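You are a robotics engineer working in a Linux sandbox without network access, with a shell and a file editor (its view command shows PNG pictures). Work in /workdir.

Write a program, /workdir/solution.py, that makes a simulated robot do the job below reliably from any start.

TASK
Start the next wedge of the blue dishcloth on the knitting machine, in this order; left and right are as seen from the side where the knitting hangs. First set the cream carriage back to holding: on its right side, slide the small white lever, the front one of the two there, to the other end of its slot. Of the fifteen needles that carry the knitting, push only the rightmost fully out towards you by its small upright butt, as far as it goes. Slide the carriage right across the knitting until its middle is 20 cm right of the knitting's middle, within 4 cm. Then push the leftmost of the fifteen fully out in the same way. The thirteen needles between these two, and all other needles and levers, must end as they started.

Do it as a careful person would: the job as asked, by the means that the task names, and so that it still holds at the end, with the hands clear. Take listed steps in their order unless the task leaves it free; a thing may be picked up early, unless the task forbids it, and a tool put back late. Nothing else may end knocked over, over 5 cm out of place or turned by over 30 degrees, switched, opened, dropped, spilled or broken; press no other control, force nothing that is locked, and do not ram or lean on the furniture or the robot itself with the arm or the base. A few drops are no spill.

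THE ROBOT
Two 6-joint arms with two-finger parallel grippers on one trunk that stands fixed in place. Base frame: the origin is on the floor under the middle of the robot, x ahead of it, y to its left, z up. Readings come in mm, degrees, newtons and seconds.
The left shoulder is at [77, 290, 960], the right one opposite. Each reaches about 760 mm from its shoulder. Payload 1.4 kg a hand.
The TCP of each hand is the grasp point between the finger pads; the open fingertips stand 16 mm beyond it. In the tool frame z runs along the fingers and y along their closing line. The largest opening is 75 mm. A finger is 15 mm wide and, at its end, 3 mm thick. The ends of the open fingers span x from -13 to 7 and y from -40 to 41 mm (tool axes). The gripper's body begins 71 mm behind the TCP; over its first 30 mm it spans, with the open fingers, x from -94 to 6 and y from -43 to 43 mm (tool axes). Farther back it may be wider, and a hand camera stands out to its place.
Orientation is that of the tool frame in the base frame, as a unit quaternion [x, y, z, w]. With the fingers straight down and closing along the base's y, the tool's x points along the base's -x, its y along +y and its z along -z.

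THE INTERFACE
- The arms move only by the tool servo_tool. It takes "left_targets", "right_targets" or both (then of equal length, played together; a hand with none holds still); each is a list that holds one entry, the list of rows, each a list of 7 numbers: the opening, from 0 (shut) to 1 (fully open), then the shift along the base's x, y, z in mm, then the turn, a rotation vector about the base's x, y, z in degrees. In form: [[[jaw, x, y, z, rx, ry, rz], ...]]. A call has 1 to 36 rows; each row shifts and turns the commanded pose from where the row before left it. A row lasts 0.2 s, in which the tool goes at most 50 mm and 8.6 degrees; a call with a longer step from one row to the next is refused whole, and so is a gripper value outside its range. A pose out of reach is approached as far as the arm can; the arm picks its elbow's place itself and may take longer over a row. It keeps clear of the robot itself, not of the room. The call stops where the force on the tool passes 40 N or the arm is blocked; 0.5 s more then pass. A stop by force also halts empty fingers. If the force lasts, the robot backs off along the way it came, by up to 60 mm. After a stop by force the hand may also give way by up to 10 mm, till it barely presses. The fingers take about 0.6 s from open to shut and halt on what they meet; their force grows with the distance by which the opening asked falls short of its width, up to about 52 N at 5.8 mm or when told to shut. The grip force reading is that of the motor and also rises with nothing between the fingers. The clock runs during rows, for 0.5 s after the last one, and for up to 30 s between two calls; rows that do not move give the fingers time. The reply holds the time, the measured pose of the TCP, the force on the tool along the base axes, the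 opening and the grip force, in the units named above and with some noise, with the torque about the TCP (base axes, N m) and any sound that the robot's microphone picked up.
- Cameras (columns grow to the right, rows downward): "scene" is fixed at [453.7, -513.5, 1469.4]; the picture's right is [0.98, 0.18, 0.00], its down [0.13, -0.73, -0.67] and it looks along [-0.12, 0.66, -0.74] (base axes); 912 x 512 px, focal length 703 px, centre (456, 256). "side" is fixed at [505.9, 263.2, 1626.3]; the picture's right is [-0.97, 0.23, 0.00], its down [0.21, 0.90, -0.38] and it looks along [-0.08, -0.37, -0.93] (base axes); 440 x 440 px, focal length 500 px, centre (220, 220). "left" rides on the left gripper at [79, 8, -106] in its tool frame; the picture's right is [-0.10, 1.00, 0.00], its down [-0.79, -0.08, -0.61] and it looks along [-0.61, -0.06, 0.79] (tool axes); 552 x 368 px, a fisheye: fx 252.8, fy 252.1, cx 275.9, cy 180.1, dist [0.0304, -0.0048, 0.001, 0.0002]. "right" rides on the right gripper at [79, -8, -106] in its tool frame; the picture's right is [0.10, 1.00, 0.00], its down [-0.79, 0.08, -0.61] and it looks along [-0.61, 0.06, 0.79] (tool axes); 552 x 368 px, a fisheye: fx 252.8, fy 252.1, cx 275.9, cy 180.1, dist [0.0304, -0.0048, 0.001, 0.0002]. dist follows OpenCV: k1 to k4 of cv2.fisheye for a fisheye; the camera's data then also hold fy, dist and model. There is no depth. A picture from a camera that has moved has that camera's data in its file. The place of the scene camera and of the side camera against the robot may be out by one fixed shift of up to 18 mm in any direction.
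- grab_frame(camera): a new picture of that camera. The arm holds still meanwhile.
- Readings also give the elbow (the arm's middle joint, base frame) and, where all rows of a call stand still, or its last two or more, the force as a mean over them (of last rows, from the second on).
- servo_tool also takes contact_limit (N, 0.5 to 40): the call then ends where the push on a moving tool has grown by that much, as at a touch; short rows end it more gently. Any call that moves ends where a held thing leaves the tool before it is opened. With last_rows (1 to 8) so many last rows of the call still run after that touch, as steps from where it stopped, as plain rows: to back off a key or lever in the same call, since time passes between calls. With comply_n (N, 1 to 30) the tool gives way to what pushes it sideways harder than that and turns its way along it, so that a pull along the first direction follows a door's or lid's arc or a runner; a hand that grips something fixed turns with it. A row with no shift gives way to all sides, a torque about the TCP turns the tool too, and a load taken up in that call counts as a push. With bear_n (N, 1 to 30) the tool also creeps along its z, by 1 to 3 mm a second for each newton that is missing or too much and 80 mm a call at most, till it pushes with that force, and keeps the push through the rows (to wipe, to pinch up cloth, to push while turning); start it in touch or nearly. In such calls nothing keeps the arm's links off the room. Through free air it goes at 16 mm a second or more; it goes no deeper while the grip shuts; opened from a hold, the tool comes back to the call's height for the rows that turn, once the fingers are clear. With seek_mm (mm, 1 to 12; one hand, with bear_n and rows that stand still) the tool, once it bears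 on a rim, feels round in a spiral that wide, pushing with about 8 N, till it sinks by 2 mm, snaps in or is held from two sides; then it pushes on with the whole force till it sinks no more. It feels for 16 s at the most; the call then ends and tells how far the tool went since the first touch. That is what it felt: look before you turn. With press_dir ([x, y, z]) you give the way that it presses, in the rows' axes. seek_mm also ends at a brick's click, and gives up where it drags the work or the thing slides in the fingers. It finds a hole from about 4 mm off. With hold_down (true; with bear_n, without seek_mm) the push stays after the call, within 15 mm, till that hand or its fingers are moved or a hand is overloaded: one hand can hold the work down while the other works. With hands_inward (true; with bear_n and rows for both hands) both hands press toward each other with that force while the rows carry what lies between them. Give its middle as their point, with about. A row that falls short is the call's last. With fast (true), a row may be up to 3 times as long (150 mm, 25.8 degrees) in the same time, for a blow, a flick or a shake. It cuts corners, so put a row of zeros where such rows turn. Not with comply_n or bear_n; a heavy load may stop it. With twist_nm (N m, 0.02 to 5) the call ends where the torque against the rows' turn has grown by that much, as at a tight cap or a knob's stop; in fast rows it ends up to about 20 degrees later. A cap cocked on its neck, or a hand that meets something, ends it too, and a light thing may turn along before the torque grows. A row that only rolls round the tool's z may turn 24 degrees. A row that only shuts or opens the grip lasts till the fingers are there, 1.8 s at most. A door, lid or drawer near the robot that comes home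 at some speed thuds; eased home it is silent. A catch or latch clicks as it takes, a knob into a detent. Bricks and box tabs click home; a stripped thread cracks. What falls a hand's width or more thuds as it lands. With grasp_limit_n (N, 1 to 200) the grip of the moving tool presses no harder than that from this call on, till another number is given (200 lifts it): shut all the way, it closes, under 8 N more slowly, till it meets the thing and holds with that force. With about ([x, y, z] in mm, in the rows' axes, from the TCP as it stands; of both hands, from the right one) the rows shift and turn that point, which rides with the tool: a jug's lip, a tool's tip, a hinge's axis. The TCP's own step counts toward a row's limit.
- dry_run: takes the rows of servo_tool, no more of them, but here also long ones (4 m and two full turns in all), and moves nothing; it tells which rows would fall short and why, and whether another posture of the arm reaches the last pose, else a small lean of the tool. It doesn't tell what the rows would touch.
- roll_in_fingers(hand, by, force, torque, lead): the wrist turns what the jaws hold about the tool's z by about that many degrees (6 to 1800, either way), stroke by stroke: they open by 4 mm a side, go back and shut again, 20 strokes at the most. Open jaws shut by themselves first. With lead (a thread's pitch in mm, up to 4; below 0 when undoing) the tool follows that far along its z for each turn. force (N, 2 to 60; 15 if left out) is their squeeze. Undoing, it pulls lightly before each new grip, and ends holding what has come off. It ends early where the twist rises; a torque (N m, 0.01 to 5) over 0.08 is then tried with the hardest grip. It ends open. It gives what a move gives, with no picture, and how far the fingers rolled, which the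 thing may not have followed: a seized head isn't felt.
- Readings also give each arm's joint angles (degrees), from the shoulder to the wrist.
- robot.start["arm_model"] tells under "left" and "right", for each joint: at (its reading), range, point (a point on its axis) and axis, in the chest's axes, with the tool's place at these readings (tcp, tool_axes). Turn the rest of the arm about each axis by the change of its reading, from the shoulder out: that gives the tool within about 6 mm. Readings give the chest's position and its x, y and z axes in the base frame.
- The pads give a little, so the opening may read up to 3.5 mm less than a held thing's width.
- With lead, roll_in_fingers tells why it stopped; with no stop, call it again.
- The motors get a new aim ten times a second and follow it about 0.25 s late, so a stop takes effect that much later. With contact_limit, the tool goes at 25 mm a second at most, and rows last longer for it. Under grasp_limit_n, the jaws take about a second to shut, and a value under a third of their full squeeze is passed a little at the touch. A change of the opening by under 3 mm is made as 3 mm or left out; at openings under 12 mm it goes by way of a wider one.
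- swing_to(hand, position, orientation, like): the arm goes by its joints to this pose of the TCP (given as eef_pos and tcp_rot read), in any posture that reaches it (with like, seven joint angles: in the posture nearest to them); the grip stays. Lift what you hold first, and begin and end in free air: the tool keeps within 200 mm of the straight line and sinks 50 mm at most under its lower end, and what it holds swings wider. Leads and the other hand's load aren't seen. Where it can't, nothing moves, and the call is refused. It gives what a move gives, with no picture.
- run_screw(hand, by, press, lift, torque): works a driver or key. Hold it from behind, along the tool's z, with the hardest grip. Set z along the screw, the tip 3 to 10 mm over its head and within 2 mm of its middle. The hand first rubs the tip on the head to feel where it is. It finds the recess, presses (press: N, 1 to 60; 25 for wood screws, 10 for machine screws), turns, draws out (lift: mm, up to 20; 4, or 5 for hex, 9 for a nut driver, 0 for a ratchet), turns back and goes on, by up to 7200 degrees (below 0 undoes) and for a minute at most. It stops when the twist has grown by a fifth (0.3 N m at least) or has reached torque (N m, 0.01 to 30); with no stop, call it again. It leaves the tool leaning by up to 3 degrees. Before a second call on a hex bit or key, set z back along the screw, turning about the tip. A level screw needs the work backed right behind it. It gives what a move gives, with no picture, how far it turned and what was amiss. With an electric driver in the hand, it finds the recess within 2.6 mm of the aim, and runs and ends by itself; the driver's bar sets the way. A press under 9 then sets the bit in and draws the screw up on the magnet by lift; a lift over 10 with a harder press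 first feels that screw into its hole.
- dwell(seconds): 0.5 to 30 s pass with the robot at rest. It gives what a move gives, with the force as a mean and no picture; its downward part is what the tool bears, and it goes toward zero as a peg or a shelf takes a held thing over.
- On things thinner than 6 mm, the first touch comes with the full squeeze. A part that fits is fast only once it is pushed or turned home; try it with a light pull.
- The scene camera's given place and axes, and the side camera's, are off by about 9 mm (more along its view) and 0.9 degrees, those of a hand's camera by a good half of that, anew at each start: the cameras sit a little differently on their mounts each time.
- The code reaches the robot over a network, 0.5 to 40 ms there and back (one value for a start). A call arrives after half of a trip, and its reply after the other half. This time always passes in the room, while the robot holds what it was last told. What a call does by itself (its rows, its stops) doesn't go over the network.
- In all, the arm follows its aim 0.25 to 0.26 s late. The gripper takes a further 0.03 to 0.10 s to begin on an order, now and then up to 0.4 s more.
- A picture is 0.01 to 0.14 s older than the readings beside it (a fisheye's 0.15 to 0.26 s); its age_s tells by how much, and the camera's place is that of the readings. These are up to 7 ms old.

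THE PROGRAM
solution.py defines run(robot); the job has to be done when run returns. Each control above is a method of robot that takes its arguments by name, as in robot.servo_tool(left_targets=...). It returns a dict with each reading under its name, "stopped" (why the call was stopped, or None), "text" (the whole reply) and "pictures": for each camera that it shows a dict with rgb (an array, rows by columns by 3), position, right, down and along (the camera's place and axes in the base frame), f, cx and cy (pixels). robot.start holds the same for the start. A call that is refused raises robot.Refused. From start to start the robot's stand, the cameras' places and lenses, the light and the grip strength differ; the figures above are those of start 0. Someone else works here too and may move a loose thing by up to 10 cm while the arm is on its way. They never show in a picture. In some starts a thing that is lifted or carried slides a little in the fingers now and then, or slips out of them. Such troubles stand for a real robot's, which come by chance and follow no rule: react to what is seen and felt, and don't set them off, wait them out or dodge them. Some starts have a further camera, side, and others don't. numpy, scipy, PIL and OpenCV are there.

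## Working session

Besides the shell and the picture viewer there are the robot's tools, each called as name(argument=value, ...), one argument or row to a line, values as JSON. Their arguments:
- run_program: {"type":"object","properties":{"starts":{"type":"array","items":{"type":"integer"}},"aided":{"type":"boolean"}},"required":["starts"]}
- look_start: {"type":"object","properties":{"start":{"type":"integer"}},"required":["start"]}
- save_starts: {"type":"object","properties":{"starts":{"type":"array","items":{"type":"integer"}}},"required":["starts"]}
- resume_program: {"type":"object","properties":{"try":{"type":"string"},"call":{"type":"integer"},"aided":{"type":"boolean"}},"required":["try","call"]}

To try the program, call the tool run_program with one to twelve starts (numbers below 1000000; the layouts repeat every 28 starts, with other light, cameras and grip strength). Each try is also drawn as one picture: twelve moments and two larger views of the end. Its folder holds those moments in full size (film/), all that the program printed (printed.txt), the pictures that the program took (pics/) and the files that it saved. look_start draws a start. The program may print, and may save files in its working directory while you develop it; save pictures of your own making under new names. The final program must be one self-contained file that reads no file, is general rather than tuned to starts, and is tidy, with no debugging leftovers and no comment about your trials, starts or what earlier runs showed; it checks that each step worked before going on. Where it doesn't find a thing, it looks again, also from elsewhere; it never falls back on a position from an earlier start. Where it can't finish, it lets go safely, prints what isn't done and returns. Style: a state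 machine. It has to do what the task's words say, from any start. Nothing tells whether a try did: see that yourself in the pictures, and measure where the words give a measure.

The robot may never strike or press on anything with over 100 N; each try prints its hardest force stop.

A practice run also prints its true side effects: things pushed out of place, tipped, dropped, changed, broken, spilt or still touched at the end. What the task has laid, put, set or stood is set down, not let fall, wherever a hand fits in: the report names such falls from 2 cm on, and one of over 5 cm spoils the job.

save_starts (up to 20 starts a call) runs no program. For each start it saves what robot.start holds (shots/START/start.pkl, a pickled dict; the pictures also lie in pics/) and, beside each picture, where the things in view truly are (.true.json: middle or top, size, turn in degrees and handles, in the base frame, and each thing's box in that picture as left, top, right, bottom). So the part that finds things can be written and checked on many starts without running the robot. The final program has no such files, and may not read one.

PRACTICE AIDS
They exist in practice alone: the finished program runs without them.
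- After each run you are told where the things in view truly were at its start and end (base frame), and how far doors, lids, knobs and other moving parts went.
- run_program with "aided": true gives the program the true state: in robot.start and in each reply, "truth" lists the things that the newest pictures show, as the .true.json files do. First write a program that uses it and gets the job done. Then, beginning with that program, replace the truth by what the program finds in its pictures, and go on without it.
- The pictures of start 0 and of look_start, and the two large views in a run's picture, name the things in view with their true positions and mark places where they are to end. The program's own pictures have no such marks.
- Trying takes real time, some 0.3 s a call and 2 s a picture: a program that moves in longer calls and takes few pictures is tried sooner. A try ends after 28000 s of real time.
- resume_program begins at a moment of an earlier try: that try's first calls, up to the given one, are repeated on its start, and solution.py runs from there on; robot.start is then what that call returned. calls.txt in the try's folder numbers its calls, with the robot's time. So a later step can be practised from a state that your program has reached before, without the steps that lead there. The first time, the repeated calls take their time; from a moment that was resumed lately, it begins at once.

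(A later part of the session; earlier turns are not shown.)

```bash
cd /workdir; ls; cat mk.sh; wc -l src/*; ls runs; ls runs/011_start5
```

```text
__pycache__
dev
mk.sh
pics
runs
shots
solution.py
src
src_v1
start0
view
cd /workdir; cat src/a_head.py src/b_vision.py src/c_things.py src/d_arm.py src/e_job.py > solution.py
if [ "$1" != final ]; then cat src/z_debug.py >> solution.py; fi
python -m py_compile solution.py
   54 src/a_head.py
  232 src/b_vision.py
   77 src/c_things.py
  185 src/d_arm.py
  216 src/e_job.py
   42 src/z_debug.py
  806 total
003_start0
004_start0
005_start0
005_start1
006_start12
006_start15
006_start17
006_start2
006_start3
006_start9
007_start0
008_start0
008_start1
009_start0
010_start0
010_start1
010_start2
011_start2
011_start3
011_start4
011_start5
calls.txt
film
film.png
log.txt
looks.pkl
pics
printed.txt
solution.py
```

```bash
cd /workdir; cat src/a_head.py src/b_vision.py
```

```text
"""Starts the next wedge on the knitting machine: hold lever, right needle, carriage, left needle.

All work is done with shut fingers and steered by the hand cameras. The needle bed is the ruler: its
slots and its teal strip give a camera's pose, and the outline of the fingers gives the fingertip.

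Machine frame (mm): the origin is on the bed, under the butt of the rightmost working needle;
x points to the back, y to the left, z up.
Finger frame: the tool's axes, with the origin at the corner of the fingertip that the camera sees.
"""
from enum import Enum

import cv2
import numpy as np
from scipy import ndimage
from scipy.optimize import least_squares
from scipy.spatial.transform import Rotation

# The make of the machine.
PITCH = 6.5
NEEDLES = 15
STRIP_X, STRIP_Z = -56.7, 1.3
BUTT_RADIUS, BUTT_HEIGHT = 2.65, 7.4
BUTT_OUT_X = -47.5
BUTT_CONTRAST = 0.125
LEVER_FRONT_X, LEVER_BACK_X = -59.0, -46.0
LEVER_HALF, LEVER_Z = np.array([4.5, 2.2, 7.5]), 24.0
LEVER_STANDS_OUT = 12.5
CARRIAGE_HALF = 91.0

# The make of the hand.
FINGERTIP = np.array([7.0, 0.0, 16.0])
FINGER_DEPTHS, FINGER_WIDTHS = [0.0, 27.0, 62.0], [1.64, 6.35, 20.8]
FINGER_BREADTH, FINGER_FLARE = 17.3, 0.67
HALF_OPEN = 37.5
TOUCH_HEIGHT = 5.0


class Trouble(Exception):
    """A step can't be carried on."""


def turn(vector):
    return Rotation.from_rotvec(np.array(vector, float), degrees=True).as_matrix()


def turn_vector(matrix):
    return Rotation.from_matrix(matrix).as_rotvec(degrees=True)


def grid(xs, ys, z):
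    """Points of a level plane: y runs down the rows, x along them."""
    return np.stack(np.broadcast_arrays(xs[None, :], ys[:, None], z), -1)


# ------------------------------------------------------------------------------------------- seeing

class View:
    """A fisheye picture with a pose of its camera; `axes` holds right, down and along as rows."""

    def __init__(self, picture, axes, position, mount=None):
        self.picture, self.axes, self.position, self.mount = picture, axes, position, mount
        self.rgb = picture["rgb"].astype(np.float32)

    def moved(self, step, about=None):
        about = self.position if about is None else about
        rotation = turn(step[3:])
        position = rotation @ (self.position - about) + about + step[:3]
        return View(self.picture, self.axes @ rotation.T, position, self.mount)

    def project(self, points):
        lens = self.picture
        local = (np.asarray(points, float) - self.position) @ self.axes.T
        radius = np.hypot(local[..., 0], local[..., 1]) + 1e-9
        angle = np.arctan2(radius, local[..., 2])
        bent = angle * np.polyval([*lens["dist"][::-1], 1.0], angle ** 2)
        return local[..., :2] * (bent / radius)[..., None] * [lens["f"], lens["fy"]] + [lens["cx"], lens["cy"]]

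    def sample(self, points):
        return read_pixels(self.rgb, self.project(points))

    def shows(self, points):
        """Which points are in the picture and not behind the shut fingers."""
        rows, columns = self.rgb.shape[:2]
        pixels = self.project(points)
        inside = np.all((pixels > 2) & (pixels < [columns - 3, rows - 3]), -1)
        inside &= np.linalg.norm(pixels - [columns / 2, rows / 2], axis=-1) < 0.47 * columns
        if self.mount is None:
            return inside
        axes, position = self.mount
        rays = (np.asarray(points, float) - self.position) @ self.axes.T @ axes
        hits = position + rays * (position[0] / np.maximum(-rays[..., :1], 1e-6))
        width = np.interp(-hits[..., 2], FINGER_DEPTHS + [63.0], FINGER_WIDTHS + [50.0])
        return inside & ((hits[..., 2] > 3) | (abs(hits[..., 1]) > width + 2))


def read_pixels(image, pixels):
    where = [pixels[..., 1], pixels[..., 0]]
    if image.ndim == 2:
        return ndimage.map_coordinates(image, where, order=1, mode="nearest")
    return np.stack([read_pixels(image[..., channel], pixels) for channel in range(3)], -1)


def tealness(rgb):
    log = np.log(rgb + 10)
    return (log[..., 1] + log[..., 2]) / 2 - log[..., 0]


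def paleness(rgb):
    """Low on the tan bed, higher on white and teal parts, whatever the shade."""
    log = np.log(rgb + 10)
    return log[..., 2] - (log[..., 0] + log[..., 1]) / 2


def finger_outline(half_gap):
    """Points of the fingers' outline, with a direction along it and one out of it."""
    outline = []
    for side in (-1, 1):
        for depth in np.r_[np.linspace(2.5, 25, 10), np.linspace(30, 58, 12)]:
            width, wider = np.interp([depth, depth + 1], FINGER_DEPTHS, FINGER_WIDTHS)
            outline.append([[0, side * (half_gap + width), -depth], [0, side * (wider - width), -1], [0, side, 0]])
        for depth in np.linspace(3, 42, 14) if half_gap else []:
            back = -FINGER_BREADTH - FINGER_FLARE * depth
            outline.append([[back, side * half_gap, -depth], [FINGER_FLARE, 0, 1], [0, -side, 0]])
    for y in [] if half_gap else np.linspace(-0.6, 0.6, 5):
        outline.append([[0, y, 0], [0, 1, 0], [0, 0, 1]])
    return np.array(outline, float).transpose(1, 0, 2)


def fit_mount(view, shut_pictures, open_pictures):
    """The camera's pose in the finger frame, from a guess `view`; None if the outline doesn't fit."""
    greys = [np.max([p["rgb"].mean(2) for p in pictures], 0) for pictures in (shut_pictures, open_pictures)]
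    outlines = [finger_outline(0), finger_outline(HALF_OPEN)]
    points, along, outward = np.concatenate(outlines, 1)
    count = outlines[0].shape[1]
    pixels = view.project(points)
    tangents = view.project(points + 0.1 * along) - pixels
    normals = tangents[:, ::-1] * [-1, 1] / np.linalg.norm(tangents, axis=1)[:, None]
    normals *= np.sign(((view.project(points + 0.1 * outward) - pixels) * normals).sum(1))[:, None]

    def across(images, pixels, offsets):
        spots = pixels[..., None, :] + normals[:, None] * np.asarray(offsets)[:, None]
        return np.concatenate([read_pixels(images[0], spots[..., :count, :, :]),
                               read_pixels(images[1], spots[..., count:, :, :])], -2)

    sideways = np.arange(-18, 18.1, 1.5)
    shifts = np.stack(np.meshgrid(sideways, sideways, np.arange(-30, 30.1, 2.5)), -1).reshape(-1, 3) @ view.axes
    logs = [np.log(ndimage.gaussian_filter(grey, 1) + 10) for grey in greys]
    contrast = np.diff(across(logs, view.project(points - shifts[:, None]), [-3, 3]))
    step = np.r_[shifts[np.clip(contrast, -0.5, 0.5).sum((1, 2)).argmax()], 0, 0, 0]

    for reach in (4, 3, 2, 2):
        offsets = np.arange(-reach - 2, reach + 2.01, 0.25)
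        pixels = view.moved(step).project(points)
        profiles = across(greys, pixels, offsets)
        slopes = ndimage.gaussian_filter1d(profiles, 2.5, axis=1, order=1)
        peaks = offsets[8 + (slopes / (profiles + 30))[:, 8:-8].argmax(1)]
        weights = np.clip(slopes, 0, None) ** 2 * (abs(offsets - peaks[:, None]) <= 2) + 1e-9
        edges = pixels + normals * (weights @ offsets / weights.sum(1))[:, None]
        clear = weights.max(1) > 1

        def misses(step):
            return ((view.moved(step).project(points) - edges) * normals).sum(1)

        def costs(step):
            return np.r_[np.arcsinh(misses(step) / 0.3) * clear, step[:3] / 8, step[3:] / 0.4]

        step = least_squares(costs, step, max_nfev=10).x
    good = clear & (abs(misses(step)) < 0.8)
    if min(good[:count].mean(), good[count:].mean()) < 0.7:
        return None
    view = view.moved(step)
    return view.axes, view.position


def strip_ridge(rgb, half):
    """How much more teal each pixel is than those `half` columns to both sides of it."""
    teal = ndimage.uniform_filter1d(tealness(rgb), half | 1, axis=1)
    ridge = teal - np.maximum(np.roll(teal, half, 1), np.roll(teal, -half, 1))
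    ridge[:, :half] = ridge[:, -half:] = 0
    return ridge


def find_bed(view):
    """From a view in the base frame, a rough one in the machine's, apart from its y; or None."""
    drop = 250.0
    xs, ys = np.arange(0, 520.0), np.arange(-130, 130.0, 0.5)
    plane = grid(xs, ys, -drop) + view.position
    rgb, shown = view.sample(plane), view.shows(plane)
    ridge = (np.clip(strip_ridge(rgb, 7), 0, 0.25) * shown)[::4]
    lines = []
    for slope in np.arange(-0.25, 0.251, 0.01):
        shifted = [np.roll(row, -round(slope * y)) for row, y in zip(ridge, ys[::4])]
        votes = np.mean(shifted, 0)
        lines.append((votes.max(), xs[votes.argmax()], slope))
    strength, x, slope = max(lines)
    if strength < 0.04:
        return None
    band = grid(x + np.arange(12, 40.0), ys, -drop) + view.position
    band[..., 0] += slope * ys[:, None]
    grey = np.log(view.sample(band).mean(2) + 10)
    ripple = (grey - ndimage.gaussian_filter1d(grey, 8, axis=0)) * view.shows(band) * np.exp(-(ys / 40) ** 2)[:, None]
    periods = np.geomspace(3.8, 12, 120)
    power = abs(np.exp(2j * np.pi * ys / periods[:, None]) @ ripple).sum(1)
    scale = PITCH / periods[power.argmax()]
    position = np.array([STRIP_X - x * scale, view.position[1], drop * scale])
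    return View(view.picture, view.axes, position, view.mount).moved([0, 0, 0, 0, 0, np.degrees(slope)])


def slot_phase(view, xs, ys):
    """The phase of the slots' ripple over a part of the bed, and where it can be trusted."""
    points = grid(xs, ys, 0.0)
    shown = view.shows(points).astype(float)
    grey = np.log(view.sample(points)[..., :2].mean(2) + 8)
    level = ndimage.gaussian_filter1d(grey * shown, 6, axis=0) / (ndimage.gaussian_filter1d(shown, 6, axis=0) + 1e-6)
    ripple = (level - grey) * shown

    def smooth(values):
        return ndimage.gaussian_filter(values, (10, 2.5), mode="constant")

    wave = smooth(ripple * np.exp(-2j * np.pi * ys / PITCH)[:, None])
    regular = abs(wave) > 0.35 * np.sqrt(smooth(ripple ** 2) * smooth(shown) + 1e-5)
    return points, wave, regular & (smooth(shown) > 0.6 * smooth(np.ones_like(shown))) & (shown > 0)


def strip_points(view, ys, reach):
    """Points on the middle line of the teal strip, as they fall on its plane."""
    xs = STRIP_X + np.arange(-reach - 7, reach + 7.01, 0.25)
    plane = grid(xs, ys, STRIP_Z)
    rgb = view.sample(plane)
    ridge = strip_ridge(rgb, 26) * ndimage.minimum_filter1d(view.shows(plane), 45, axis=1)
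    slopes = ndimage.gaussian_filter1d(rgb[..., 0], 2, axis=1, order=1)
    points = []
    for y, row, slope in zip(ys, ridge, slopes):
        middle = row.argmax()
        if row[middle] > 0.15:
            near, far = np.s_[middle - 24:middle - 5], np.s_[middle + 6:middle + 25]
            edges = [np.average(xs[part], weights=np.clip(sign * slope[part], 1e-3, None) ** 3)
                     for part, sign in ((near, -1), (far, 1))]
            points.append([np.mean(edges), y, STRIP_Z])
    return np.reshape(points, (-1, 3))


def plane_motion(view, points, about):
    """How the spots where pixels fall on a level plane move with the six motions of the camera."""
    rays = points - view.position
    moves = [np.broadcast_to(axis, points.shape) for axis in np.eye(3)]
    moves += [np.radians(np.cross(axis, points - about)) for axis in np.eye(3)]
    return np.stack([move - rays * (move[..., 2:] / rays[..., 2:]) for move in moves], -1)


def fit_bed(view, y, tilt_doubt):
    """Fits the camera's pose to the slots and the strip around `y`, up to whole pitches; or None."""
    about, per_radian = np.array([-30.0, y, 0.0]), PITCH / (2 * np.pi)
    guess = view
    for stage in range(9):
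        span, rough = min(110, 50 + 15 * stage), stage < 3
        points, wave, trusted = slot_phase(view, np.arange(-48, -4.0), y + np.arange(-span, span, 0.5))
        motion = plane_motion(view, points, about)[..., 1, :]
        if rough:
            pairs = (np.s_[:-8:4, ::3], np.s_[8::4, ::3]), (np.s_[::4, :-4:3], np.s_[::4, 4::3])
            terms = [((motion[b] - motion[a]) / 0.12, np.angle(wave[b] * wave[a].conj()) * per_radian / 0.12,
                      trusted[a] & trusted[b]) for a, b in pairs]
        else:
            part = np.s_[::8, ::4]
            mean = np.angle((wave / (abs(wave) + 1e-9))[trusted].sum())
            phase = np.angle(wave[part] * np.exp(-1j * mean)) + mean
            terms = [(motion[part] / 0.15, phase * per_radian / 0.15, trusted[part])]
        strip = strip_points(view, y + np.arange(-span - 20, span + 20, 4.0), 25 if stage < 2 else 5)
        noise = 1.0 if rough else 0.15
        matrix = np.vstack([m[use] for m, _, use in terms] + [plane_motion(view, strip, about)[:, 0] / noise])
        wanted = np.concatenate([w[use] for _, w, use in terms] + [(STRIP_X - strip[:, 0]) / noise])
        if len(strip) < 8 or len(wanted) - len(strip) < 30:
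            return None
        prior = np.r_[np.full(3, 0.01), np.full(3, 10 / tilt_doubt ** 2)]
        back = np.r_[0, 0, 0, turn_vector(guess.axes.T @ view.axes)]
        weights = np.ones(len(wanted))
        for _ in range(6):
            step = np.linalg.solve((matrix.T * weights) @ matrix + np.diag(prior),
                                   (matrix.T * weights) @ wanted + prior * back)
            misses = wanted - matrix @ step
            weights = 1 / (1 + (misses / 1.5) ** 2) ** 2
        view = view.moved(step, about)
    fits = abs(misses) < 2.5
    return view if min(fits[:-len(strip)].mean(), fits[-len(strip):].mean()) > 0.6 else None
```

```bash
cd /workdir; cat src/c_things.py src/d_arm.py
```

```text
def butt_map(view, slots):
    """How much each place along each slot looks like a butt; NaN where it is hidden."""
    xs = np.arange(-57.5, 13.01, 0.5)

    def looks(asides):
        lines = np.stack([grid(xs, slots * PITCH + aside, BUTT_HEIGHT / 2) for aside in asides])
        rgb = ndimage.uniform_filter1d(view.sample(lines).mean(0), 9, axis=1)
        shown = ndimage.minimum_filter1d(view.shows(lines).all(0), 9, axis=1)
        return np.where(shown, [paleness(rgb), 0.6 * np.log(rgb[..., 2] + 10)], np.nan)

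    here, bed = looks((-0.9, 0.0, 0.9))[..., 20:-20], looks((-2.2, 0.0, 2.2))
    bed[..., xs < -49] = np.nan
    return xs[20:-20], np.fmin(here - bed[..., :-40], here - bed[..., 40:]).min(0)


def count_slots(view, costs):
    """Shifts a fitted view by whole pitches so that the forward butts stand in slots 0 to 14.

    `costs` tells how unlikely each shift is. None if no shift stands out.
    """
    slots = np.arange(-max(costs), NEEDLES - min(costs))
    xs, butts = butt_map(view, slots)
    evidence = np.nan_to_num(np.clip((butts - BUTT_CONTRAST) / 0.05, -1, 1))
    at_work, anywhere = evidence[:, abs(xs) <= 2].max(1), evidence.max(1)
    scores = []
    for shift, cost in costs.items():
        first, last = max(costs) - shift, max(costs) - shift + NEEDLES - 1
        scores.append((anywhere[first] + at_work[first + 1:last].sum() + anywhere[last] - cost, shift))
    (second, _), (best, shift) = sorted(scores)[-2:]
    return view.moved([0, shift * PITCH, 0, 0, 0, 0]) if best > max(4, second + 0.5) else None


def butt_places(view, slots):
    """The x of each slot's forward butt, by the far edge of its top; NaN where none is seen."""
    xs, butts = butt_map(view, np.asarray(slots))
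    places = []
    for slot, row in zip(slots, np.nan_to_num(butts)):
        behind = xs[row.argmax()] + np.arange(-1.5, 8.01, 0.25)
        lines = grid(behind, slot * PITCH + np.array([-0.8, 0.0, 0.8]), BUTT_HEIGHT)
        rgb = view.sample(lines).mean(0)
        fall = -ndimage.gaussian_filter1d(paleness(rgb) + np.log(rgb[:, 2] + 10), 3, order=1, mode="nearest")
        seen = row.max() > BUTT_CONTRAST and view.shows(lines).all()
        places.append(behind[fall.argmax()] - BUTT_RADIUS if seen else np.nan)
    return np.array(places)


def find_carriage(view, outward):
    """The y of the carriage's side that faces `outward`, where the strip runs under it; or None."""
    ys = view.position[1] + outward * np.arange(-220, 80.0)
    lines = grid(STRIP_X + np.array([-7.0, -1.0, 1.0, 7.0]), ys, STRIP_Z)
    teal, shown = tealness(view.sample(lines)), view.shows(lines).all(1)
    strip = np.clip((teal[:, 1:3].mean(1) - teal[:, ::3].max(1)) / 0.1 - 1, -1, 1) * shown
    step = np.correlate(strip, np.r_[-np.ones(20), np.ones(20)] / 40, "same")
    return ys[step.argmax()] if step.max() > 0.75 else None


def find_lever(view, side):
    """The middle of the white hold lever on the carriage's right side, which is at y = `side`; or None."""
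    xs = np.arange(LEVER_FRONT_X - 6, LEVER_BACK_X + 6.1, 0.5)
    places = grid(xs, side - LEVER_STANDS_OUT + np.arange(-5, 5.1, 0.5), LEVER_Z)
    body = np.array([[x, 0, z] for x in (-0.6, 0, 0.6) for z in (-0.7, -0.35, 0, 0.35, 0.7)]) * LEVER_HALF
    spots = places[..., None, :] + body
    blue = ndimage.gaussian_filter(view.rgb[..., 2], 0.6)

    def level(points):
        return np.log(read_pixels(blue, view.project(points)) + 20)

    inside = level(spots)
    bed_side, carriage_side = (level(spots + [0, aside, 0]).mean(-1) for aside in (-7, 6))
    below = level(spots[..., ::5, :] + [-4, 0, -7]).mean(-1)
    beyond = level(spots[..., 4::5, :] + [6, 0, 5]).mean(-1)
    score = inside.mean(-1) - inside.std(-1) - (2 * bed_side + carriage_side + below + beyond) / 5
    score[~view.shows(spots).all(-1) | ~view.shows(places + [0, -7, 0])] = 0
    best = np.unravel_index(score.argmax(), score.shape)
    return places[best] if score[best] > 0.4 else None


# ------------------------------------------------------------------------------------------- moving

def attitude(forward, leftward, roll):
    """Fingers down, rolled about their length, then tipped to point forward and to the left."""
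    return turn([leftward, 0, 0]) @ turn([0, -forward, 0]) @ turn([0, 0, roll]) @ np.diag([-1.0, 1.0, -1.0])


class Chain:
    """The kinematics of one arm, for the joints that can turn."""

    def __init__(self, start, side):
        model = start["arm_model"][side]
        chest, origin = np.array(start["chest axes"]).T, np.array(start["chest position"])
        self.used = [index for index, (low, high) in enumerate(model["range"]) if high > low]
        self.zero, self.limits = np.array(model["at"])[self.used], np.array(model["range"])[self.used]
        self.points = np.array(model["point"])[self.used] @ chest.T + origin
        axes = np.array(model["axis"])[self.used] @ chest.T
        self.axes = axes / np.linalg.norm(axes, axis=1)[:, None]
        self.tcp = chest @ model["tcp"] + origin
        self.tool = Rotation.from_matrix(chest @ np.array(model["tool_axes"]).T).as_matrix()

    def forward(self, joints):
        """The TCP's position and rotation, and a point and the axis of each joint."""
        rotation, shift, points, axes = np.eye(3), np.zeros(3), [], []
        for point, axis, angle in zip(self.points, self.axes, np.radians(joints - self.zero)):
            points.append(rotation @ point + shift)
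            axes.append(rotation @ axis)
            rotation = rotation @ cv2.Rodrigues(axis * angle)[0]
            shift = points[-1] - rotation @ point
        return rotation @ self.tcp + shift, rotation @ self.tool, np.array(points), np.array(axes)

    def inverse(self, position, rotation, joints):
        """The joint angles for a pose; near a joint's limit the rotation gives way."""
        low, high = self.limits[:, 0] + 2.5, self.limits[:, 1] - 2.5
        for _ in range(40):
            tcp, tool, points, axes = self.forward(joints)
            error = np.r_[position - tcp, 60 * cv2.Rodrigues(rotation @ tool.T)[0].ravel()]
            jacobian = np.vstack([np.cross(axes, tcp - points).T, 60 * axes.T])
            push = jacobian.T @ error
            jacobian[:, ((joints <= low) & (push < 0)) | ((joints >= high) & (push > 0))] = 0
            step = np.degrees(np.linalg.solve(jacobian.T @ jacobian + 9 * np.eye(len(joints)), jacobian.T @ error))
            joints = np.clip(joints + step / max(1, abs(step).max() / 15), low, high)
            if abs(step).max() < 0.002:
                break
        return joints


class Arm:
    """One arm with its hand camera. Poses are those of the fingertip, in the machine frame.

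    The joints stick, so each is commanded ahead by its friction, in the direction that it turns.
    What the readings get wrong is taken from the pictures, as an offset and a twist.
    """

    FRICTION = np.array([0.22, 0.8, 0.5, 0.3, 0.35, 0.3])

    def __init__(self, robot, side):
        self.robot, self.side = robot, side
        self.chain = Chain(robot.start, side)
        self.offset, self.twist, self.sag = np.zeros(3), np.eye(3), np.zeros(3)
        self.mount, self.view = None, None
        self.jaw = min(1.0, robot.start[side + "_width"] / (2 * HALF_OPEN))
        self.note(robot.start)
        self.goal = self.aim = self.joints

    def note(self, reply):
        self.reply = reply
        self.tcp = np.array(reply[self.side + "_eef_pos"])
        self.tool = Rotation.from_quat(reply[self.side + "_tcp_rot"]).as_matrix()
        self.joints = self.chain.inverse(self.tcp, self.tool, np.array(reply[self.side + "_joint angles"])[self.chain.used])

    @property
    def tip(self):
        return self.tcp + self.tool @ FINGERTIP + self.offset

    @property
    def rotation(self):
        return self.twist @ self.tool

    @property
    def shut(self):
        return self.reply[self.side + "_width"] < 3

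    def play(self, aims):
        """Commands these joint angles, a row each, and lets the arm come to rest."""
        poses = [self.chain.forward(aim)[:2] for aim in [self.aim, *aims, aims[-1], aims[-1]]]
        rows = [[self.jaw, *(b[0] - a[0]), *turn_vector(b[1] @ a[1].T)] for a, b in zip(poses, poses[1:])]
        for first in range(0, len(rows), 36):
            targets = {self.side + "_targets": [np.array(rows[first:first + 36]).tolist()]}
            self.note(self.robot.servo_tool(**targets))
            if self.reply["stopped"]:
                self.goal = self.aim = self.joints
                raise Trouble(f"the {self.side} hand was stopped: {self.reply['stopped']}")
        self.aim = aims[-1]

    def move(self, rotation, *tips, stride=20.0):
        """Commands straight lines through these places, `stride` mm a row."""
        tool = self.twist.T @ rotation
        joints, lead, aims = self.goal, self.aim - self.goal, []
        for tip in tips:
            tcp_from, tool_from = self.chain.forward(joints)[:2]
            shift = np.asarray(tip, float) - self.offset - self.sag - tool @ FINGERTIP - tcp_from
            swing = turn_vector(tool @ tool_from.T)
            count = int(max(np.linalg.norm(shift) / stride, np.linalg.norm(swing) / 4.5)) + 1
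            for share in np.arange(1, count + 1) / count:
                before = joints
                joints = self.chain.inverse(tcp_from + share * shift, turn(share * swing) @ tool_from, before)
                lead = np.clip(lead + 4 * (joints - before), -self.FRICTION, self.FRICTION)
                aims.append(joints + lead)
            if np.linalg.norm(self.chain.forward(joints)[0] - tcp_from - shift) > 3:
                raise Trouble(f"the {self.side} hand can't reach its place")
        self.goal = joints
        self.play(aims)

    def stroke(self, rotation, tip, run_up):
        """Comes slowly to a place along `run_up` and learns by how much the arm misses it that way."""
        self.move(rotation, np.subtract(tip, run_up), stride=8)
        self.move(rotation, tip, stride=3)
        self.sag = np.clip(self.sag + 0.8 * (self.tip - tip), -12, 12)

    def set_jaw(self, jaw):
        self.jaw = jaw
        self.play([self.aim] * 3)

    def snap(self):
        """A new picture, with the camera's pose as far as it is known."""
        picture = self.robot.grab_frame(camera=self.side)["pictures"][self.side]
        if self.mount is None:
            axes = Rotation.from_matrix([picture["right"], picture["down"], picture["along"]]).as_matrix()
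            self.mount = axes @ self.tool, (np.array(picture["position"]) - self.tcp) @ self.tool - FINGERTIP
        axes, position = self.mount
        mask = self.mount if self.shut else None
        return View(picture, axes @ self.rotation.T, self.tip + self.rotation @ position, mask)

    def trust(self, view):
        """Corrects the readings by a view whose pose is known."""
        axes, position = self.mount
        rotation = view.axes.T @ axes
        self.offset = self.offset + view.position - rotation @ position - self.tip
        self.twist, self.view = rotation @ self.tool.T, view

    def look(self, tilt_doubt=1.0):
        """Takes a picture and places the hand by the bed in it, to the nearest pitch. False if that fails."""
        self.view, before = self.snap(), self.tip[1]
        fitted = fit_bed(self.view, before, tilt_doubt) or fit_bed(self.view, self.view.position[1], tilt_doubt)
        if fitted is None:
            return False
        self.trust(fitted)
        self.trust(fitted.moved([0, PITCH * round((before - self.tip[1]) / PITCH), 0, 0, 0, 0]))
        return True

    def sight(self, doubt=4.0, tilt_doubt=1.0):
        """Places the hand by the bed and by the row of butts; its y may have been `doubt` mm off."""
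        before, reach = self.tip[1], int(3 * doubt / PITCH) + 1
        if not self.look(tilt_doubt):
            return False
        drifts = {shift: self.tip[1] - before + shift * PITCH for shift in range(-reach, reach + 1)}
        counted = count_slots(self.view, {shift: (drift / doubt) ** 2 / 4 for shift, drift in drifts.items()})
        if counted:
            self.trust(counted)
        return counted is not None

    def gauge(self, rotation, places):
        """Finds the fingertip in the hand's camera, from pictures against changing backgrounds."""
        pictures = {0.0: [], 1.0: []}
        for jaw in (1.0, 0.0, 1.0, 0.0):
            self.set_jaw(jaw)
            for place in places:
                self.move(rotation, place)
                self.look(3.0)
                pictures[jaw].append(self.view.picture)
            places = places[::-1]
            mount = None if jaw else fit_mount(View(self.view.picture, *self.mount), pictures[0.0], pictures[1.0])
            if mount is not None:
                self.mount = mount
                self.trust(self.view)
                return
        raise Trouble(f"the {self.side} camera doesn't make out its fingers")

    def let_go(self, *steps):
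        """Takes the load off the fingers where they are, then goes on by these steps from there."""
        here = self.tip
        self.move(self.rotation, here, *(here + step for step in steps), stride=8)
```

```bash
cd /workdir; cat src/e_job.py src/z_debug.py
```

```text
# ------------------------------------------------------------------------------------------ the job

UPRIGHT = attitude(10, 0, 0)
AT_NEEDLE = {"right": attitude(26, 9, -75), "left": attitude(26, -9, 75)}
AT_LEVER = attitude(35, 34, -48)
AT_CARRIAGE = attitude(28, -42, 30)
END_SLOT = {"right": 0, "left": NEEDLES - 1}
INWARD = {"right": 1, "left": -1}
CARRIAGE_GOAL = (NEEDLES - 1) * PITCH / 2 - 200
OVERLAP = 1.4       # how far the finger's edge reaches past the middle of the end butt
CARRIAGE_LAG = 18   # how far the soft arm trails its command while it pushes the carriage
TRIES = 3


class State(Enum):
    FIND_MACHINE = "find the knitting machine"
    BRING_RIGHT_HAND = "bring the right hand to the bed"
    SET_LEVER = "set the right hold lever"
    PUSH_RIGHT_NEEDLE = "push out the rightmost needle"
    BRING_LEFT_HAND = "bring the left hand to the carriage"
    SLIDE_CARRIAGE = "slide the carriage across"
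    PUSH_LEFT_NEEDLE = "push out the leftmost needle"
    CHECK_ROW = "check the row of needles"
    DONE = "done"


def by_end_butt(arm, x, inward, z):
    """A place by the butt at this hand's end of the row, `inward` mm towards the row's middle."""
    return np.array([x, END_SLOT[arm.side] * PITCH + INWARD[arm.side] * inward, z], float)


def see_butts(arm, slots):
    """The x of these slots' butts, from as many places as it takes."""
    places = np.full(len(slots), np.nan)
    for vantage in ((-25, -10, 45), (0, 30, 45), (-15, -20, 35), (-5, 12, 55), (5, 50, 40)):
        arm.move(AT_NEEDLE[arm.side], by_end_butt(arm, *vantage))
        if arm.sight(10.0, 3.0):
            places = np.where(np.isnan(places), butt_places(arm.view, slots), places)
            if not np.isnan(places).any():
                return places
    raise Trouble("the needles' butts were not all found")


def land_behind_butt(arm, butt):
    """Sets the fingertip on the bed behind the end butt, clear of its neighbour. False if it won't."""
    rotation, run_up = AT_NEEDLE[arm.side], [0, 5 * INWARD[arm.side], -18]
    for height in (24, 17):
        arm.stroke(rotation, by_end_butt(arm, butt + 8, OVERLAP, height), run_up)
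        if not arm.sight():
            return False
    spot = by_end_butt(arm, butt + 8, OVERLAP, TOUCH_HEIGHT)
    for _ in range(6):
        arm.stroke(rotation, spot, run_up)
        if not arm.sight():
            return False
        if np.all(abs(arm.tip - spot) < [2.8, 1.0, 2.5]):
            return True
    return False


def push_needle(arm):
    """Pushes the needle at this hand's end of the row by its butt, till it is seen to be fully out."""
    for _ in range(4):
        butt, = see_butts(arm, [END_SLOT[arm.side]])
        if butt < BUTT_OUT_X + 1.5:
            return
        if land_behind_butt(arm, butt):
            path = [(butt, OVERLAP, 1), (butt - 12, OVERLAP, 0), (BUTT_OUT_X - 12, OVERLAP + 4, 0)]
            for place in path:
                arm.move(AT_NEEDLE[arm.side], by_end_butt(arm, *place), stride=3)
                arm.look()
        arm.let_go([1, 0, 25])
    raise Trouble(f"the {arm.side} needle was not seen to be out")


class Job:
    """Each state does a step, checks it and returns the next state. A state can be run again."""

    def __init__(self, robot):
        self.left, self.right = Arm(robot, "left"), Arm(robot, "right")
        self.at_work, self.carriage_y = None, None

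    def see_carriage(self, arm, rotation, outward, vantages):
        """Looks from one place after the other; yields the y of the carriage's side wherever it is seen."""
        for vantage in vantages:
            arm.move(rotation, vantage)
            side = find_carriage(arm.view, outward) if arm.look(3.0) else None
            if side is not None:
                self.carriage_y = side - outward * CARRIAGE_HALF
                yield side

    def see_lever(self):
        side = self.carriage_y - CARRIAGE_HALF
        vantages = [-75, side - 50, 52], [-70, side - 65, 58], [-85, side - 42, 60]
        for side in self.see_carriage(self.right, AT_LEVER, -1, vantages):
            lever = find_lever(self.right.view, side)
            if lever is not None:
                return lever
        raise Trouble("the hold lever was not found")

    def find_machine(self):
        arm = self.right
        self.left.move(UPRIGHT, [260, 400, 1000])
        for place in ([400, -70, 930], [400, -170, 950], [360, 10, 980], [330, -70, 1000]):
            arm.move(AT_NEEDLE["right"], place)
            view = find_bed(arm.snap())
            view = view and fit_bed(view, view.position[1] - 30, 5.0)
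            view = view and count_slots(view, dict.fromkeys(range(-50, 51), 0.0))
            if view:
                arm.trust(view)
                return State.BRING_RIGHT_HAND
        raise Trouble("the needle bed and its row of butts were not seen")

    def bring_right_hand(self):
        arm = self.at_work = self.right
        arm.gauge(AT_NEEDLE["right"], [[-38, -25, 62], [-28, -10, 52]])
        see_butts(arm, [0])
        return State.SET_LEVER

    def set_lever(self):
        arm = self.right
        if next(self.see_carriage(arm, AT_LEVER, -1, ([-75, y, 80] for y in (60, 120, 180, 10))), None) is None:
            raise Trouble("the carriage's right side was not found")
        for _ in range(4):
            x, y, _ = self.see_lever()
            if x > (LEVER_FRONT_X + 3 * LEVER_BACK_X) / 4:
                arm.move(AT_LEVER, [-75, y - 80, 72])
                return State.PUSH_RIGHT_NEEDLE
            arm.move(AT_LEVER, [x - 25, y - 20, LEVER_Z + 6], stride=8)
            for aside in (-6, 1.5):
                arm.stroke(AT_LEVER, [x - 15, y + aside, LEVER_Z + 2], [8, 6, 0])
            arm.move(AT_LEVER, [x - 5, y + 1.5, LEVER_Z + 2], [x + 5, y + 2.5, LEVER_Z + 8],
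                     [LEVER_BACK_X + 6, y + 3.5, LEVER_Z + 10], stride=3)
            arm.let_go([-4, -2, 0], [-12, -15, 8])
        raise Trouble("the hold lever was not seen to go over")

    def push_right_needle(self):
        push_needle(self.right)
        self.clear_hand()
        return State.BRING_LEFT_HAND

    def bring_left_hand(self):
        arm, side = self.left, self.carriage_y + CARRIAGE_HALF
        if arm.view is None:
            arm.offset = self.right.offset
        self.at_work = arm
        arm.move(AT_CARRIAGE, [-190, side + 85, 150])
        side = next(self.see_carriage(arm, AT_CARRIAGE, 1, ([-110, side + y, 100] for y in (75, 40, 130))), None)
        if side is None:
            raise Trouble("the carriage's left side was not found")
        arm.gauge(AT_CARRIAGE, [[-100, side + 80, 80], [-85, side + 65, 62]])
        return State.SLIDE_CARRIAGE

    def slide_carriage(self):
        arm = self.left
        for _ in range(4):
            side = self.carriage_y + CARRIAGE_HALF
            vantages = [-70, side + 65, 65], [-60, side + 85, 70], [-80, side + 50, 75]
            for _ in self.see_carriage(arm, AT_CARRIAGE, 1, vantages):
                if self.carriage_y > CARRIAGE_GOAL + 60 or arm.sight(10.0):
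                    break
            else:
                raise Trouble("the carriage's left side was not found")
            side = find_carriage(arm.view, 1) or self.carriage_y + CARRIAGE_HALF
            self.carriage_y = side - CARRIAGE_HALF
            log('CARRIAGE', self.carriage_y)
            if self.carriage_y < CARRIAGE_GOAL - 35:
                raise Trouble("the carriage stands too far to the right")
            if self.carriage_y < CARRIAGE_GOAL + 20:
                return State.PUSH_LEFT_NEEDLE
            arm.move(AT_CARRIAGE, [-110, side + 30, 26])
            arm.move(AT_CARRIAGE, [-114, side + 8, 25], [-120, CARRIAGE_GOAL + CARRIAGE_HALF - CARRIAGE_LAG, 27], stride=8)
            self.carriage_y = arm.tip[1] + 8 - CARRIAGE_HALF
            arm.let_go([0, 25, 5])
        raise Trouble("the carriage was not seen to get to its place")

    def push_left_needle(self):
        push_needle(self.left)
        return State.CHECK_ROW

    def check_row(self):
        wanted = np.r_[BUTT_OUT_X, np.zeros(NEEDLES - 2), BUTT_OUT_X]
        wrong = np.flatnonzero(abs(see_butts(self.left, range(NEEDLES)) - wanted) > 2.5)
        if len(wrong):
            raise Trouble(f"counted from the right, needles {(wrong + 1).tolist()} are out of place")
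        return State.DONE

    def clear_hand(self):
        """Takes the working hand up and back, out of the way of the carriage and the yarn."""
        arm = self.at_work
        if arm is self.right:
            arm.move(arm.rotation, [arm.tip[0], arm.tip[1], 75], [-60, -15, 80], [-200, -60, 130])
            arm.move(UPRIGHT, [-290, -230, 190])
        elif arm is self.left:
            arm.move(arm.rotation, [arm.tip[0], arm.tip[1], 75], [-220, arm.tip[1] + 110, 130])
        self.at_work = None


def run(robot):
    job, state, tries = Job(robot), State.FIND_MACHINE, 0
    try:
        while state is not State.DONE and tries < TRIES:
            try:
                state, tries = getattr(job, state.name.lower())(), 0
            except (Trouble, robot.Refused) as trouble:
                print(f"Failed to {state.value}: {trouble}")
                tries += 1
                if job.at_work:
                    job.at_work.let_go([0, 0, max(0.0, 60 - job.at_work.tip[2])])
        job.clear_hand()
    except (Trouble, robot.Refused) as trouble:
        print("The hand could not be taken clear:", trouble)
    left_undone = list(State)[list(State).index(state):-1]
    print("Not done: " + "; ".join(step.value for step in left_undone) if left_undone else "The next wedge is started.")


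# ---- development only
import pickle, traceback
np.set_printoptions(precision=1, suppress=True, linewidth=220)
LOG=[];LINES=[]
def log(*a): LINES.append(' '.join(str(x) for x in a))
def add(*a): LINES[-1]+=' '+' '.join(str(x) for x in a)
_move,_look,_sight,_run=Arm.move,Arm.look,Arm.sight,run
def _m(s,rotation,*tips,**kw):
    try:_move(s,rotation,*tips,**kw)
    finally: log(f'#{CALLS[0]}',s.side[0],'to',np.array(tips[-1],float),'miss',s.tip-tips[-1],'sag',s.sag)
def _l(s,*a,**kw):
    b=s.tip;v=_look(s,*a,**kw)
    add('| look',s.tip if v else 'FAILED','jump',s.tip-b)
    LOG.append(dict(call=CALLS[0],side=s.side,ok=v,pic=s.view.picture,axes=s.view.axes,position=s.view.position,mount=s.mount,mask=s.view.mount,tip=s.tip,rot=s.rotation))
    return v
def _s(s,*a,**kw):
    r=_sight(s,*a,**kw);d=s.tip[1]-LOG[-1]['tip'][1]
    LOG[-1].update(position=s.view.position,tip=s.tip)
    if not r or abs(d)>1: add('sight',r or 'UNDECIDED',round(d,1))
    return r
Arm.move,Arm.look,Arm.sight=_m,_l,_s
def _wrap(name):
    f=globals()[name]
    def g(*a,**kw):
        r=f(*a,**kw)
        if name=='land_behind_butt': log('LANDED',r,a[0].side,a[0].tip-by_end_butt(a[0],0,0,0))
        elif name=='fit_mount': log('MOUNT',r and (r[1],round(np.linalg.norm(r[1]),1)))
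        else: log(name.upper(),r if r is None else np.round(r,1))
        return r
    globals()[name]=g
for _n in 'find_lever find_carriage butt_places land_behind_butt fit_mount'.split(): _wrap(_n)
CALLS=[0]
class _R:
    def __init__(s,r): s.r=r;s.start=r.start;s.Refused=r.Refused
    def __getattr__(s,n):
        def f(**kw):
            CALLS[0]+=1;return getattr(s.r,n)(**kw)
        return f
def run(robot):
    try:_run(_R(robot))
    except Exception: log(traceback.format_exc());print(traceback.format_exc())
    pickle.dump(LOG,open('looks.pkl','wb'));open('log.txt','w').write('\n'.join(' '.join(l.split()) for l in LINES)+'\n')
```

```bash
cd /workdir; cat runs/011_start5/log.txt; cat runs/011_start5/printed.txt
```

```text
#1 l to [ 260. 400. 1000.] miss [-0.9 -1. 1.3] sag [0. 0. 0.]
#2 r to [400. -70. 930.] miss [-0.9 -1. -3.5] sag [0. 0. 0.]
#5 r to [-38. -25. 62.] miss [ 0.4 0.4 -0.9] sag [0. 0. 0.] | look [-37.1 -27.8 59.5] jump [ 0.5 -3.1 -1.6]
#7 r to [-28. -10. 52.] miss [ 0.2 0.2 -0.7] sag [0. 0. 0.] | look [-25.8 -6.9 50.5] jump [ 2. 2.9 -0.7]
#10 r to [-28. -10. 52.] miss [-0.7 0.3 -1.5] sag [0. 0. 0.] | look [-30.7 -6.9 49.5] jump [-2. 2.7 -0.9]
#12 r to [-38. -25. 62.] miss [-1.3 -0.7 -1.4] sag [0. 0. 0.] | look [-39.6 -24.8 61. ] jump [-0.3 1. 0.4]
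MOUNT (array([ 64.3, -7.4, -109.5]), np.float64(127.2))
#14 r to [-25. -10. 45.] miss [-0.5 -1.6 -0.9] sag [0. 0. 0.] | look [-25.4 -12.1 45.6] jump [ 0. -0.5 1.6]
BUTT_PLACES [-0.1]
#16 r to [-75. 60. 80.] miss [-0.6 -0.2 -0.5] sag [0. 0. 0.] | look [-70. 62.1 71.2] jump [ 5.6 2.4 -8.3]
FIND_CARRIAGE None
#18 r to [-75. 120. 80.] miss [ 0.2 0.9 -1.8] sag [0. 0. 0.] | look [-72.3 118.5 76.8] jump [ 2.4 -2.4 -1.4]
FIND_CARRIAGE 189.2
#20 r to [-75. 139.2 52. ] miss [-0.4 0.3 -2.3] sag [0. 0. 0.] | look [-74.8 138.2 48.7] jump [ 0.6 -1.2 -0.9]
FIND_CARRIAGE 189.2
FIND_LEVER [-59.5 175.2 24. ]
#22 r to [-84.5 155.2 30. ] miss [-0.1 0.4 -2. ] sag [0. 0. 0.]
#23 r to [-82.5 163.2 26. ] miss [-1. -0.6 -1.9] sag [0. 0. 0.]
#24 r to [-74.5 169.2 26. ] miss [ 0.3 -0.9 -0.1] sag [0. 0. 0.]
#25 r to [-82.5 170.7 26. ] miss [-1.5 -1.2 -4.7] sag [ 0.2 -0.8 -0.1]
#26 r to [-74.5 176.7 26. ] miss [ 1.2 -1.2 -0.7] sag [ 0.2 -0.8 -0.1]
#27 r to [-40. 178.7 34. ] miss [-14.9 -2.9 -17. ] sag [ 1.2 -1.7 -0.6]
#28 r to [-66.9 160.8 25. ] miss [-1.2 0.6 -0.9] sag [ 1.2 -1.7 -0.6]
#29 r to [-75. 139.2 52. ] miss [-0.6 -0.4 -0.9] sag [ 1.2 -1.7 -0.6] | look [-77.5 141.5 49.9] jump [-1.9 2.7 -1.2]
FIND_CARRIAGE 188.0
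FIND_LEVER [-46. 176.5 24. ]
#31 r to [-75. 96.5 72. ] miss [-0.4 -0.7 1.2] sag [ 1.2 -1.7 -0.6]
#32 r to [-25. -10. 45.] miss [-0.5 -0.4 0.3] sag [ 1.2 -1.7 -0.6] | look [-32. -11.8 57.2] jump [-6.5 -1.4 11.9]
BUTT_PLACES [-0.1]
#34 r to [ 7.8 -3.6 42. ] miss [ 0. 0. -0.1] sag [ 1.2 -1.7 -0.6]
#35 r to [ 7.8 1.4 24. ] miss [-1.1 -0. -1.1] sag [ 1.2 -1.7 -0.6] | look [ 7.8 3.7 23. ] jump [1. 2.3 0. ] sight True -6.5
#37 r to [ 7.8 -3.6 35. ] miss [-0.7 -1.5 -4.1] sag [ 0.3 -1.8 -1.5]
#38 r to [ 7.8 1.4 17. ] miss [-0.4 0.7 0.4] sag [ 0.3 -1.8 -1.5] | look [ 7.8 1.7 17.6] jump [ 0.3 -0.4 0.2]
#40 r to [ 7.8 -3.6 23. ] miss [-3. 0.2 -6.1] sag [ 0.1 -1.2 -1.2]
#41 r to [7.8 1.4 5. ] miss [-0.9 -1.3 -0.4] sag [ 0.1 -1.2 -1.2] | look [ 7.2 -0.2 4.8] jump [ 0.2 -0.3 0.2]
#43 r to [ 7.8 -3.6 23. ] miss [ 2.3 -0.4 -0.9] sag [-0.6 -2.3 -1.5]
#44 r to [7.8 1.4 5. ] miss [1.2 1.1 0.2] sag [-0.6 -2.3 -1.5] | look [9. 2.3 4.7] jump [-0.1 -0.2 -0.5]
LANDED True right [9. 2.3 4.7]
#46 r to [-0.1 1.4 1. ] miss [5.6 1.2 5.7] sag [ 0.3 -1.4 -1.3] | look [5.5 2.3 4.8] jump [ 0. -0.2 -1.9]
#48 r to [-12.2 1.4 0. ] miss [5. 0.7 4.6] sag [ 0.3 -1.4 -1.3] | look [-7.2 2.4 4.6] jump [-0.1 0.2 0. ]
#50 r to [-59.5 5.4 0. ] miss [14. -3.3 9.3] sag [ 0.3 -1.4 -1.3] | look [-44.4 1. 8.2] jump [ 1. -1.1 -1.1]
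#52 r to [-43.4 1. 33.2] miss [ 2.2 -2.3 1.3] sag [ 0.3 -1.4 -1.3]
#53 r to [-25. -10. 45.] miss [0.9 0.9 0.1] sag [ 0.3 -1.4 -1.3] | look [-26.4 -10.2 47.6] jump [-2.3 -1.1 2.5] sight True 6.5
BUTT_PLACES [-47.4]
#55 r to [-200. -60. 130.] miss [-0.4 -0.4 3.4] sag [ 0.3 -1.4 -1.3]
#56 r to [-290. -230. 190.] miss [ 0.3 -0.2 4. ] sag [ 0.3 -1.4 -1.3]
#57 l to [-190. 455. 150.] miss [ 1.3 1.1 -1.2] sag [0. 0. 0.]
#58 l to [-110. 445. 100.] miss [-0.2 -0.8 -2.3] sag [0. 0. 0.] | look [-123.3 445.8 108.8] jump [-13.1 1.6 11. ]
FIND_CARRIAGE 347.9
#61 l to [-100. 427.9 80. ] miss [ 1.2 0.5 -0.3] sag [0. 0. 0.] | look [-97.3 428.4 80.5] jump [ 1.4 -0.1 0.8]
#63 l to [-85. 412.9 62. ] miss [-0.8 0.3 -1.3] sag [0. 0. 0.] | look [-84.8 413. 61.3] jump [ 1. -0.2 0.6]
#66 l to [-85. 412.9 62. ] miss [ 0.3 0.9 -3.5] sag [0. 0. 0.] | look [-85. 412.9 58. ] jump [-0.2 -1. -0.6]
#68 l to [-100. 427.9 80. ] miss [ 0.5 0.3 -0.9] sag [0. 0. 0.] | look [-100.1 427.9 78.6] jump [-0.6 -0.4 -0.4]
MOUNT (array([ 73.7, 10.9, -125.2]), np.float64(145.7))
#70 l to [-70. 412.9 65. ] miss [ 1.9 -1.6 -1.3] sag [0. 0. 0.] | look [-67.8 412.8 64. ] jump [0.3 1.5 0.3]
FIND_CARRIAGE 347.1
FIND_CARRIAGE 347.1
CARRIAGE 256.05874896511517
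#72 l to [-110. 377.1 26. ] miss [-0.8 -0.6 -0.9] sag [0. 0. 0.]
#74 l to [-120. -81.5 27. ] miss [10.3 24.3 -8.3] sag [0. 0. 0.]
#75 l to [-109.7 -32.2 23.7] miss [ 1.2 1.4 -1.1] sag [0. 0. 0.]
#76 l to [-70. 15.8 65. ] miss [ 2.4 1.4 -0.7] sag [0. 0. 0.] | look FAILED jump [0. 0. 0.]
#78 l to [-60. 35.8 70. ] miss [ 2. 0.9 -0.6] sag [0. 0. 0.] | look FAILED jump [0. 0. 0.]
#80 l to [-80. 0.8 75. ] miss [-0.2 1.1 -2.5] sag [0. 0. 0.] | look FAILED jump [0. 0. 0.]
#82 l to [-80.2 2. 72.5] miss [ 1. 2.5 -1.3] sag [0. 0. 0.]
#83 l to [-70. 15.8 65. ] miss [1.7 1.4 0.1] sag [0. 0. 0.] | look FAILED jump [0. 0. 0.]
#85 l to [-60. 35.8 70. ] miss [ 0.4 1.7 -3.3] sag [0. 0. 0.] | look FAILED jump [0. 0. 0.]
#87 l to [-80. 0.8 75. ] miss [-0.6 1. -0.8] sag [0. 0. 0.] | look FAILED jump [0. 0. 0.]
#89 l to [-80.6 1.9 74.2] miss [1. 1.6 0.2] sag [0. 0. 0.]
#90 l to [-70. 15.8 65. ] miss [1.6 1.4 1.8] sag [0. 0. 0.] | look FAILED jump [0. 0. 0.]
#92 l to [-60. 35.8 70. ] miss [1.8 1.2 0. ] sag [0. 0. 0.] | look FAILED jump [0. 0. 0.]
#94 l to [-80. 0.8 75. ] miss [-0.3 0.3 -1.9] sag [0. 0. 0.] | look FAILED jump [0. 0. 0.]
#96 l to [-80.3 1.1 73.1] miss [-0.6 0.2 -0.7] sag [0. 0. 0.]
#97 l to [-220. 111.4 130. ] miss [ 1.2 -0. 2.3] sag [0. 0. 0.]
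Failed to slide the carriage across: the carriage's left side was not found
Failed to slide the carriage across: the carriage's left side was not found
Failed to slide the carriage across: the carriage's left side was not found
Not done: slide the carriage across; push out the leftmost needle; check the row of needles
```

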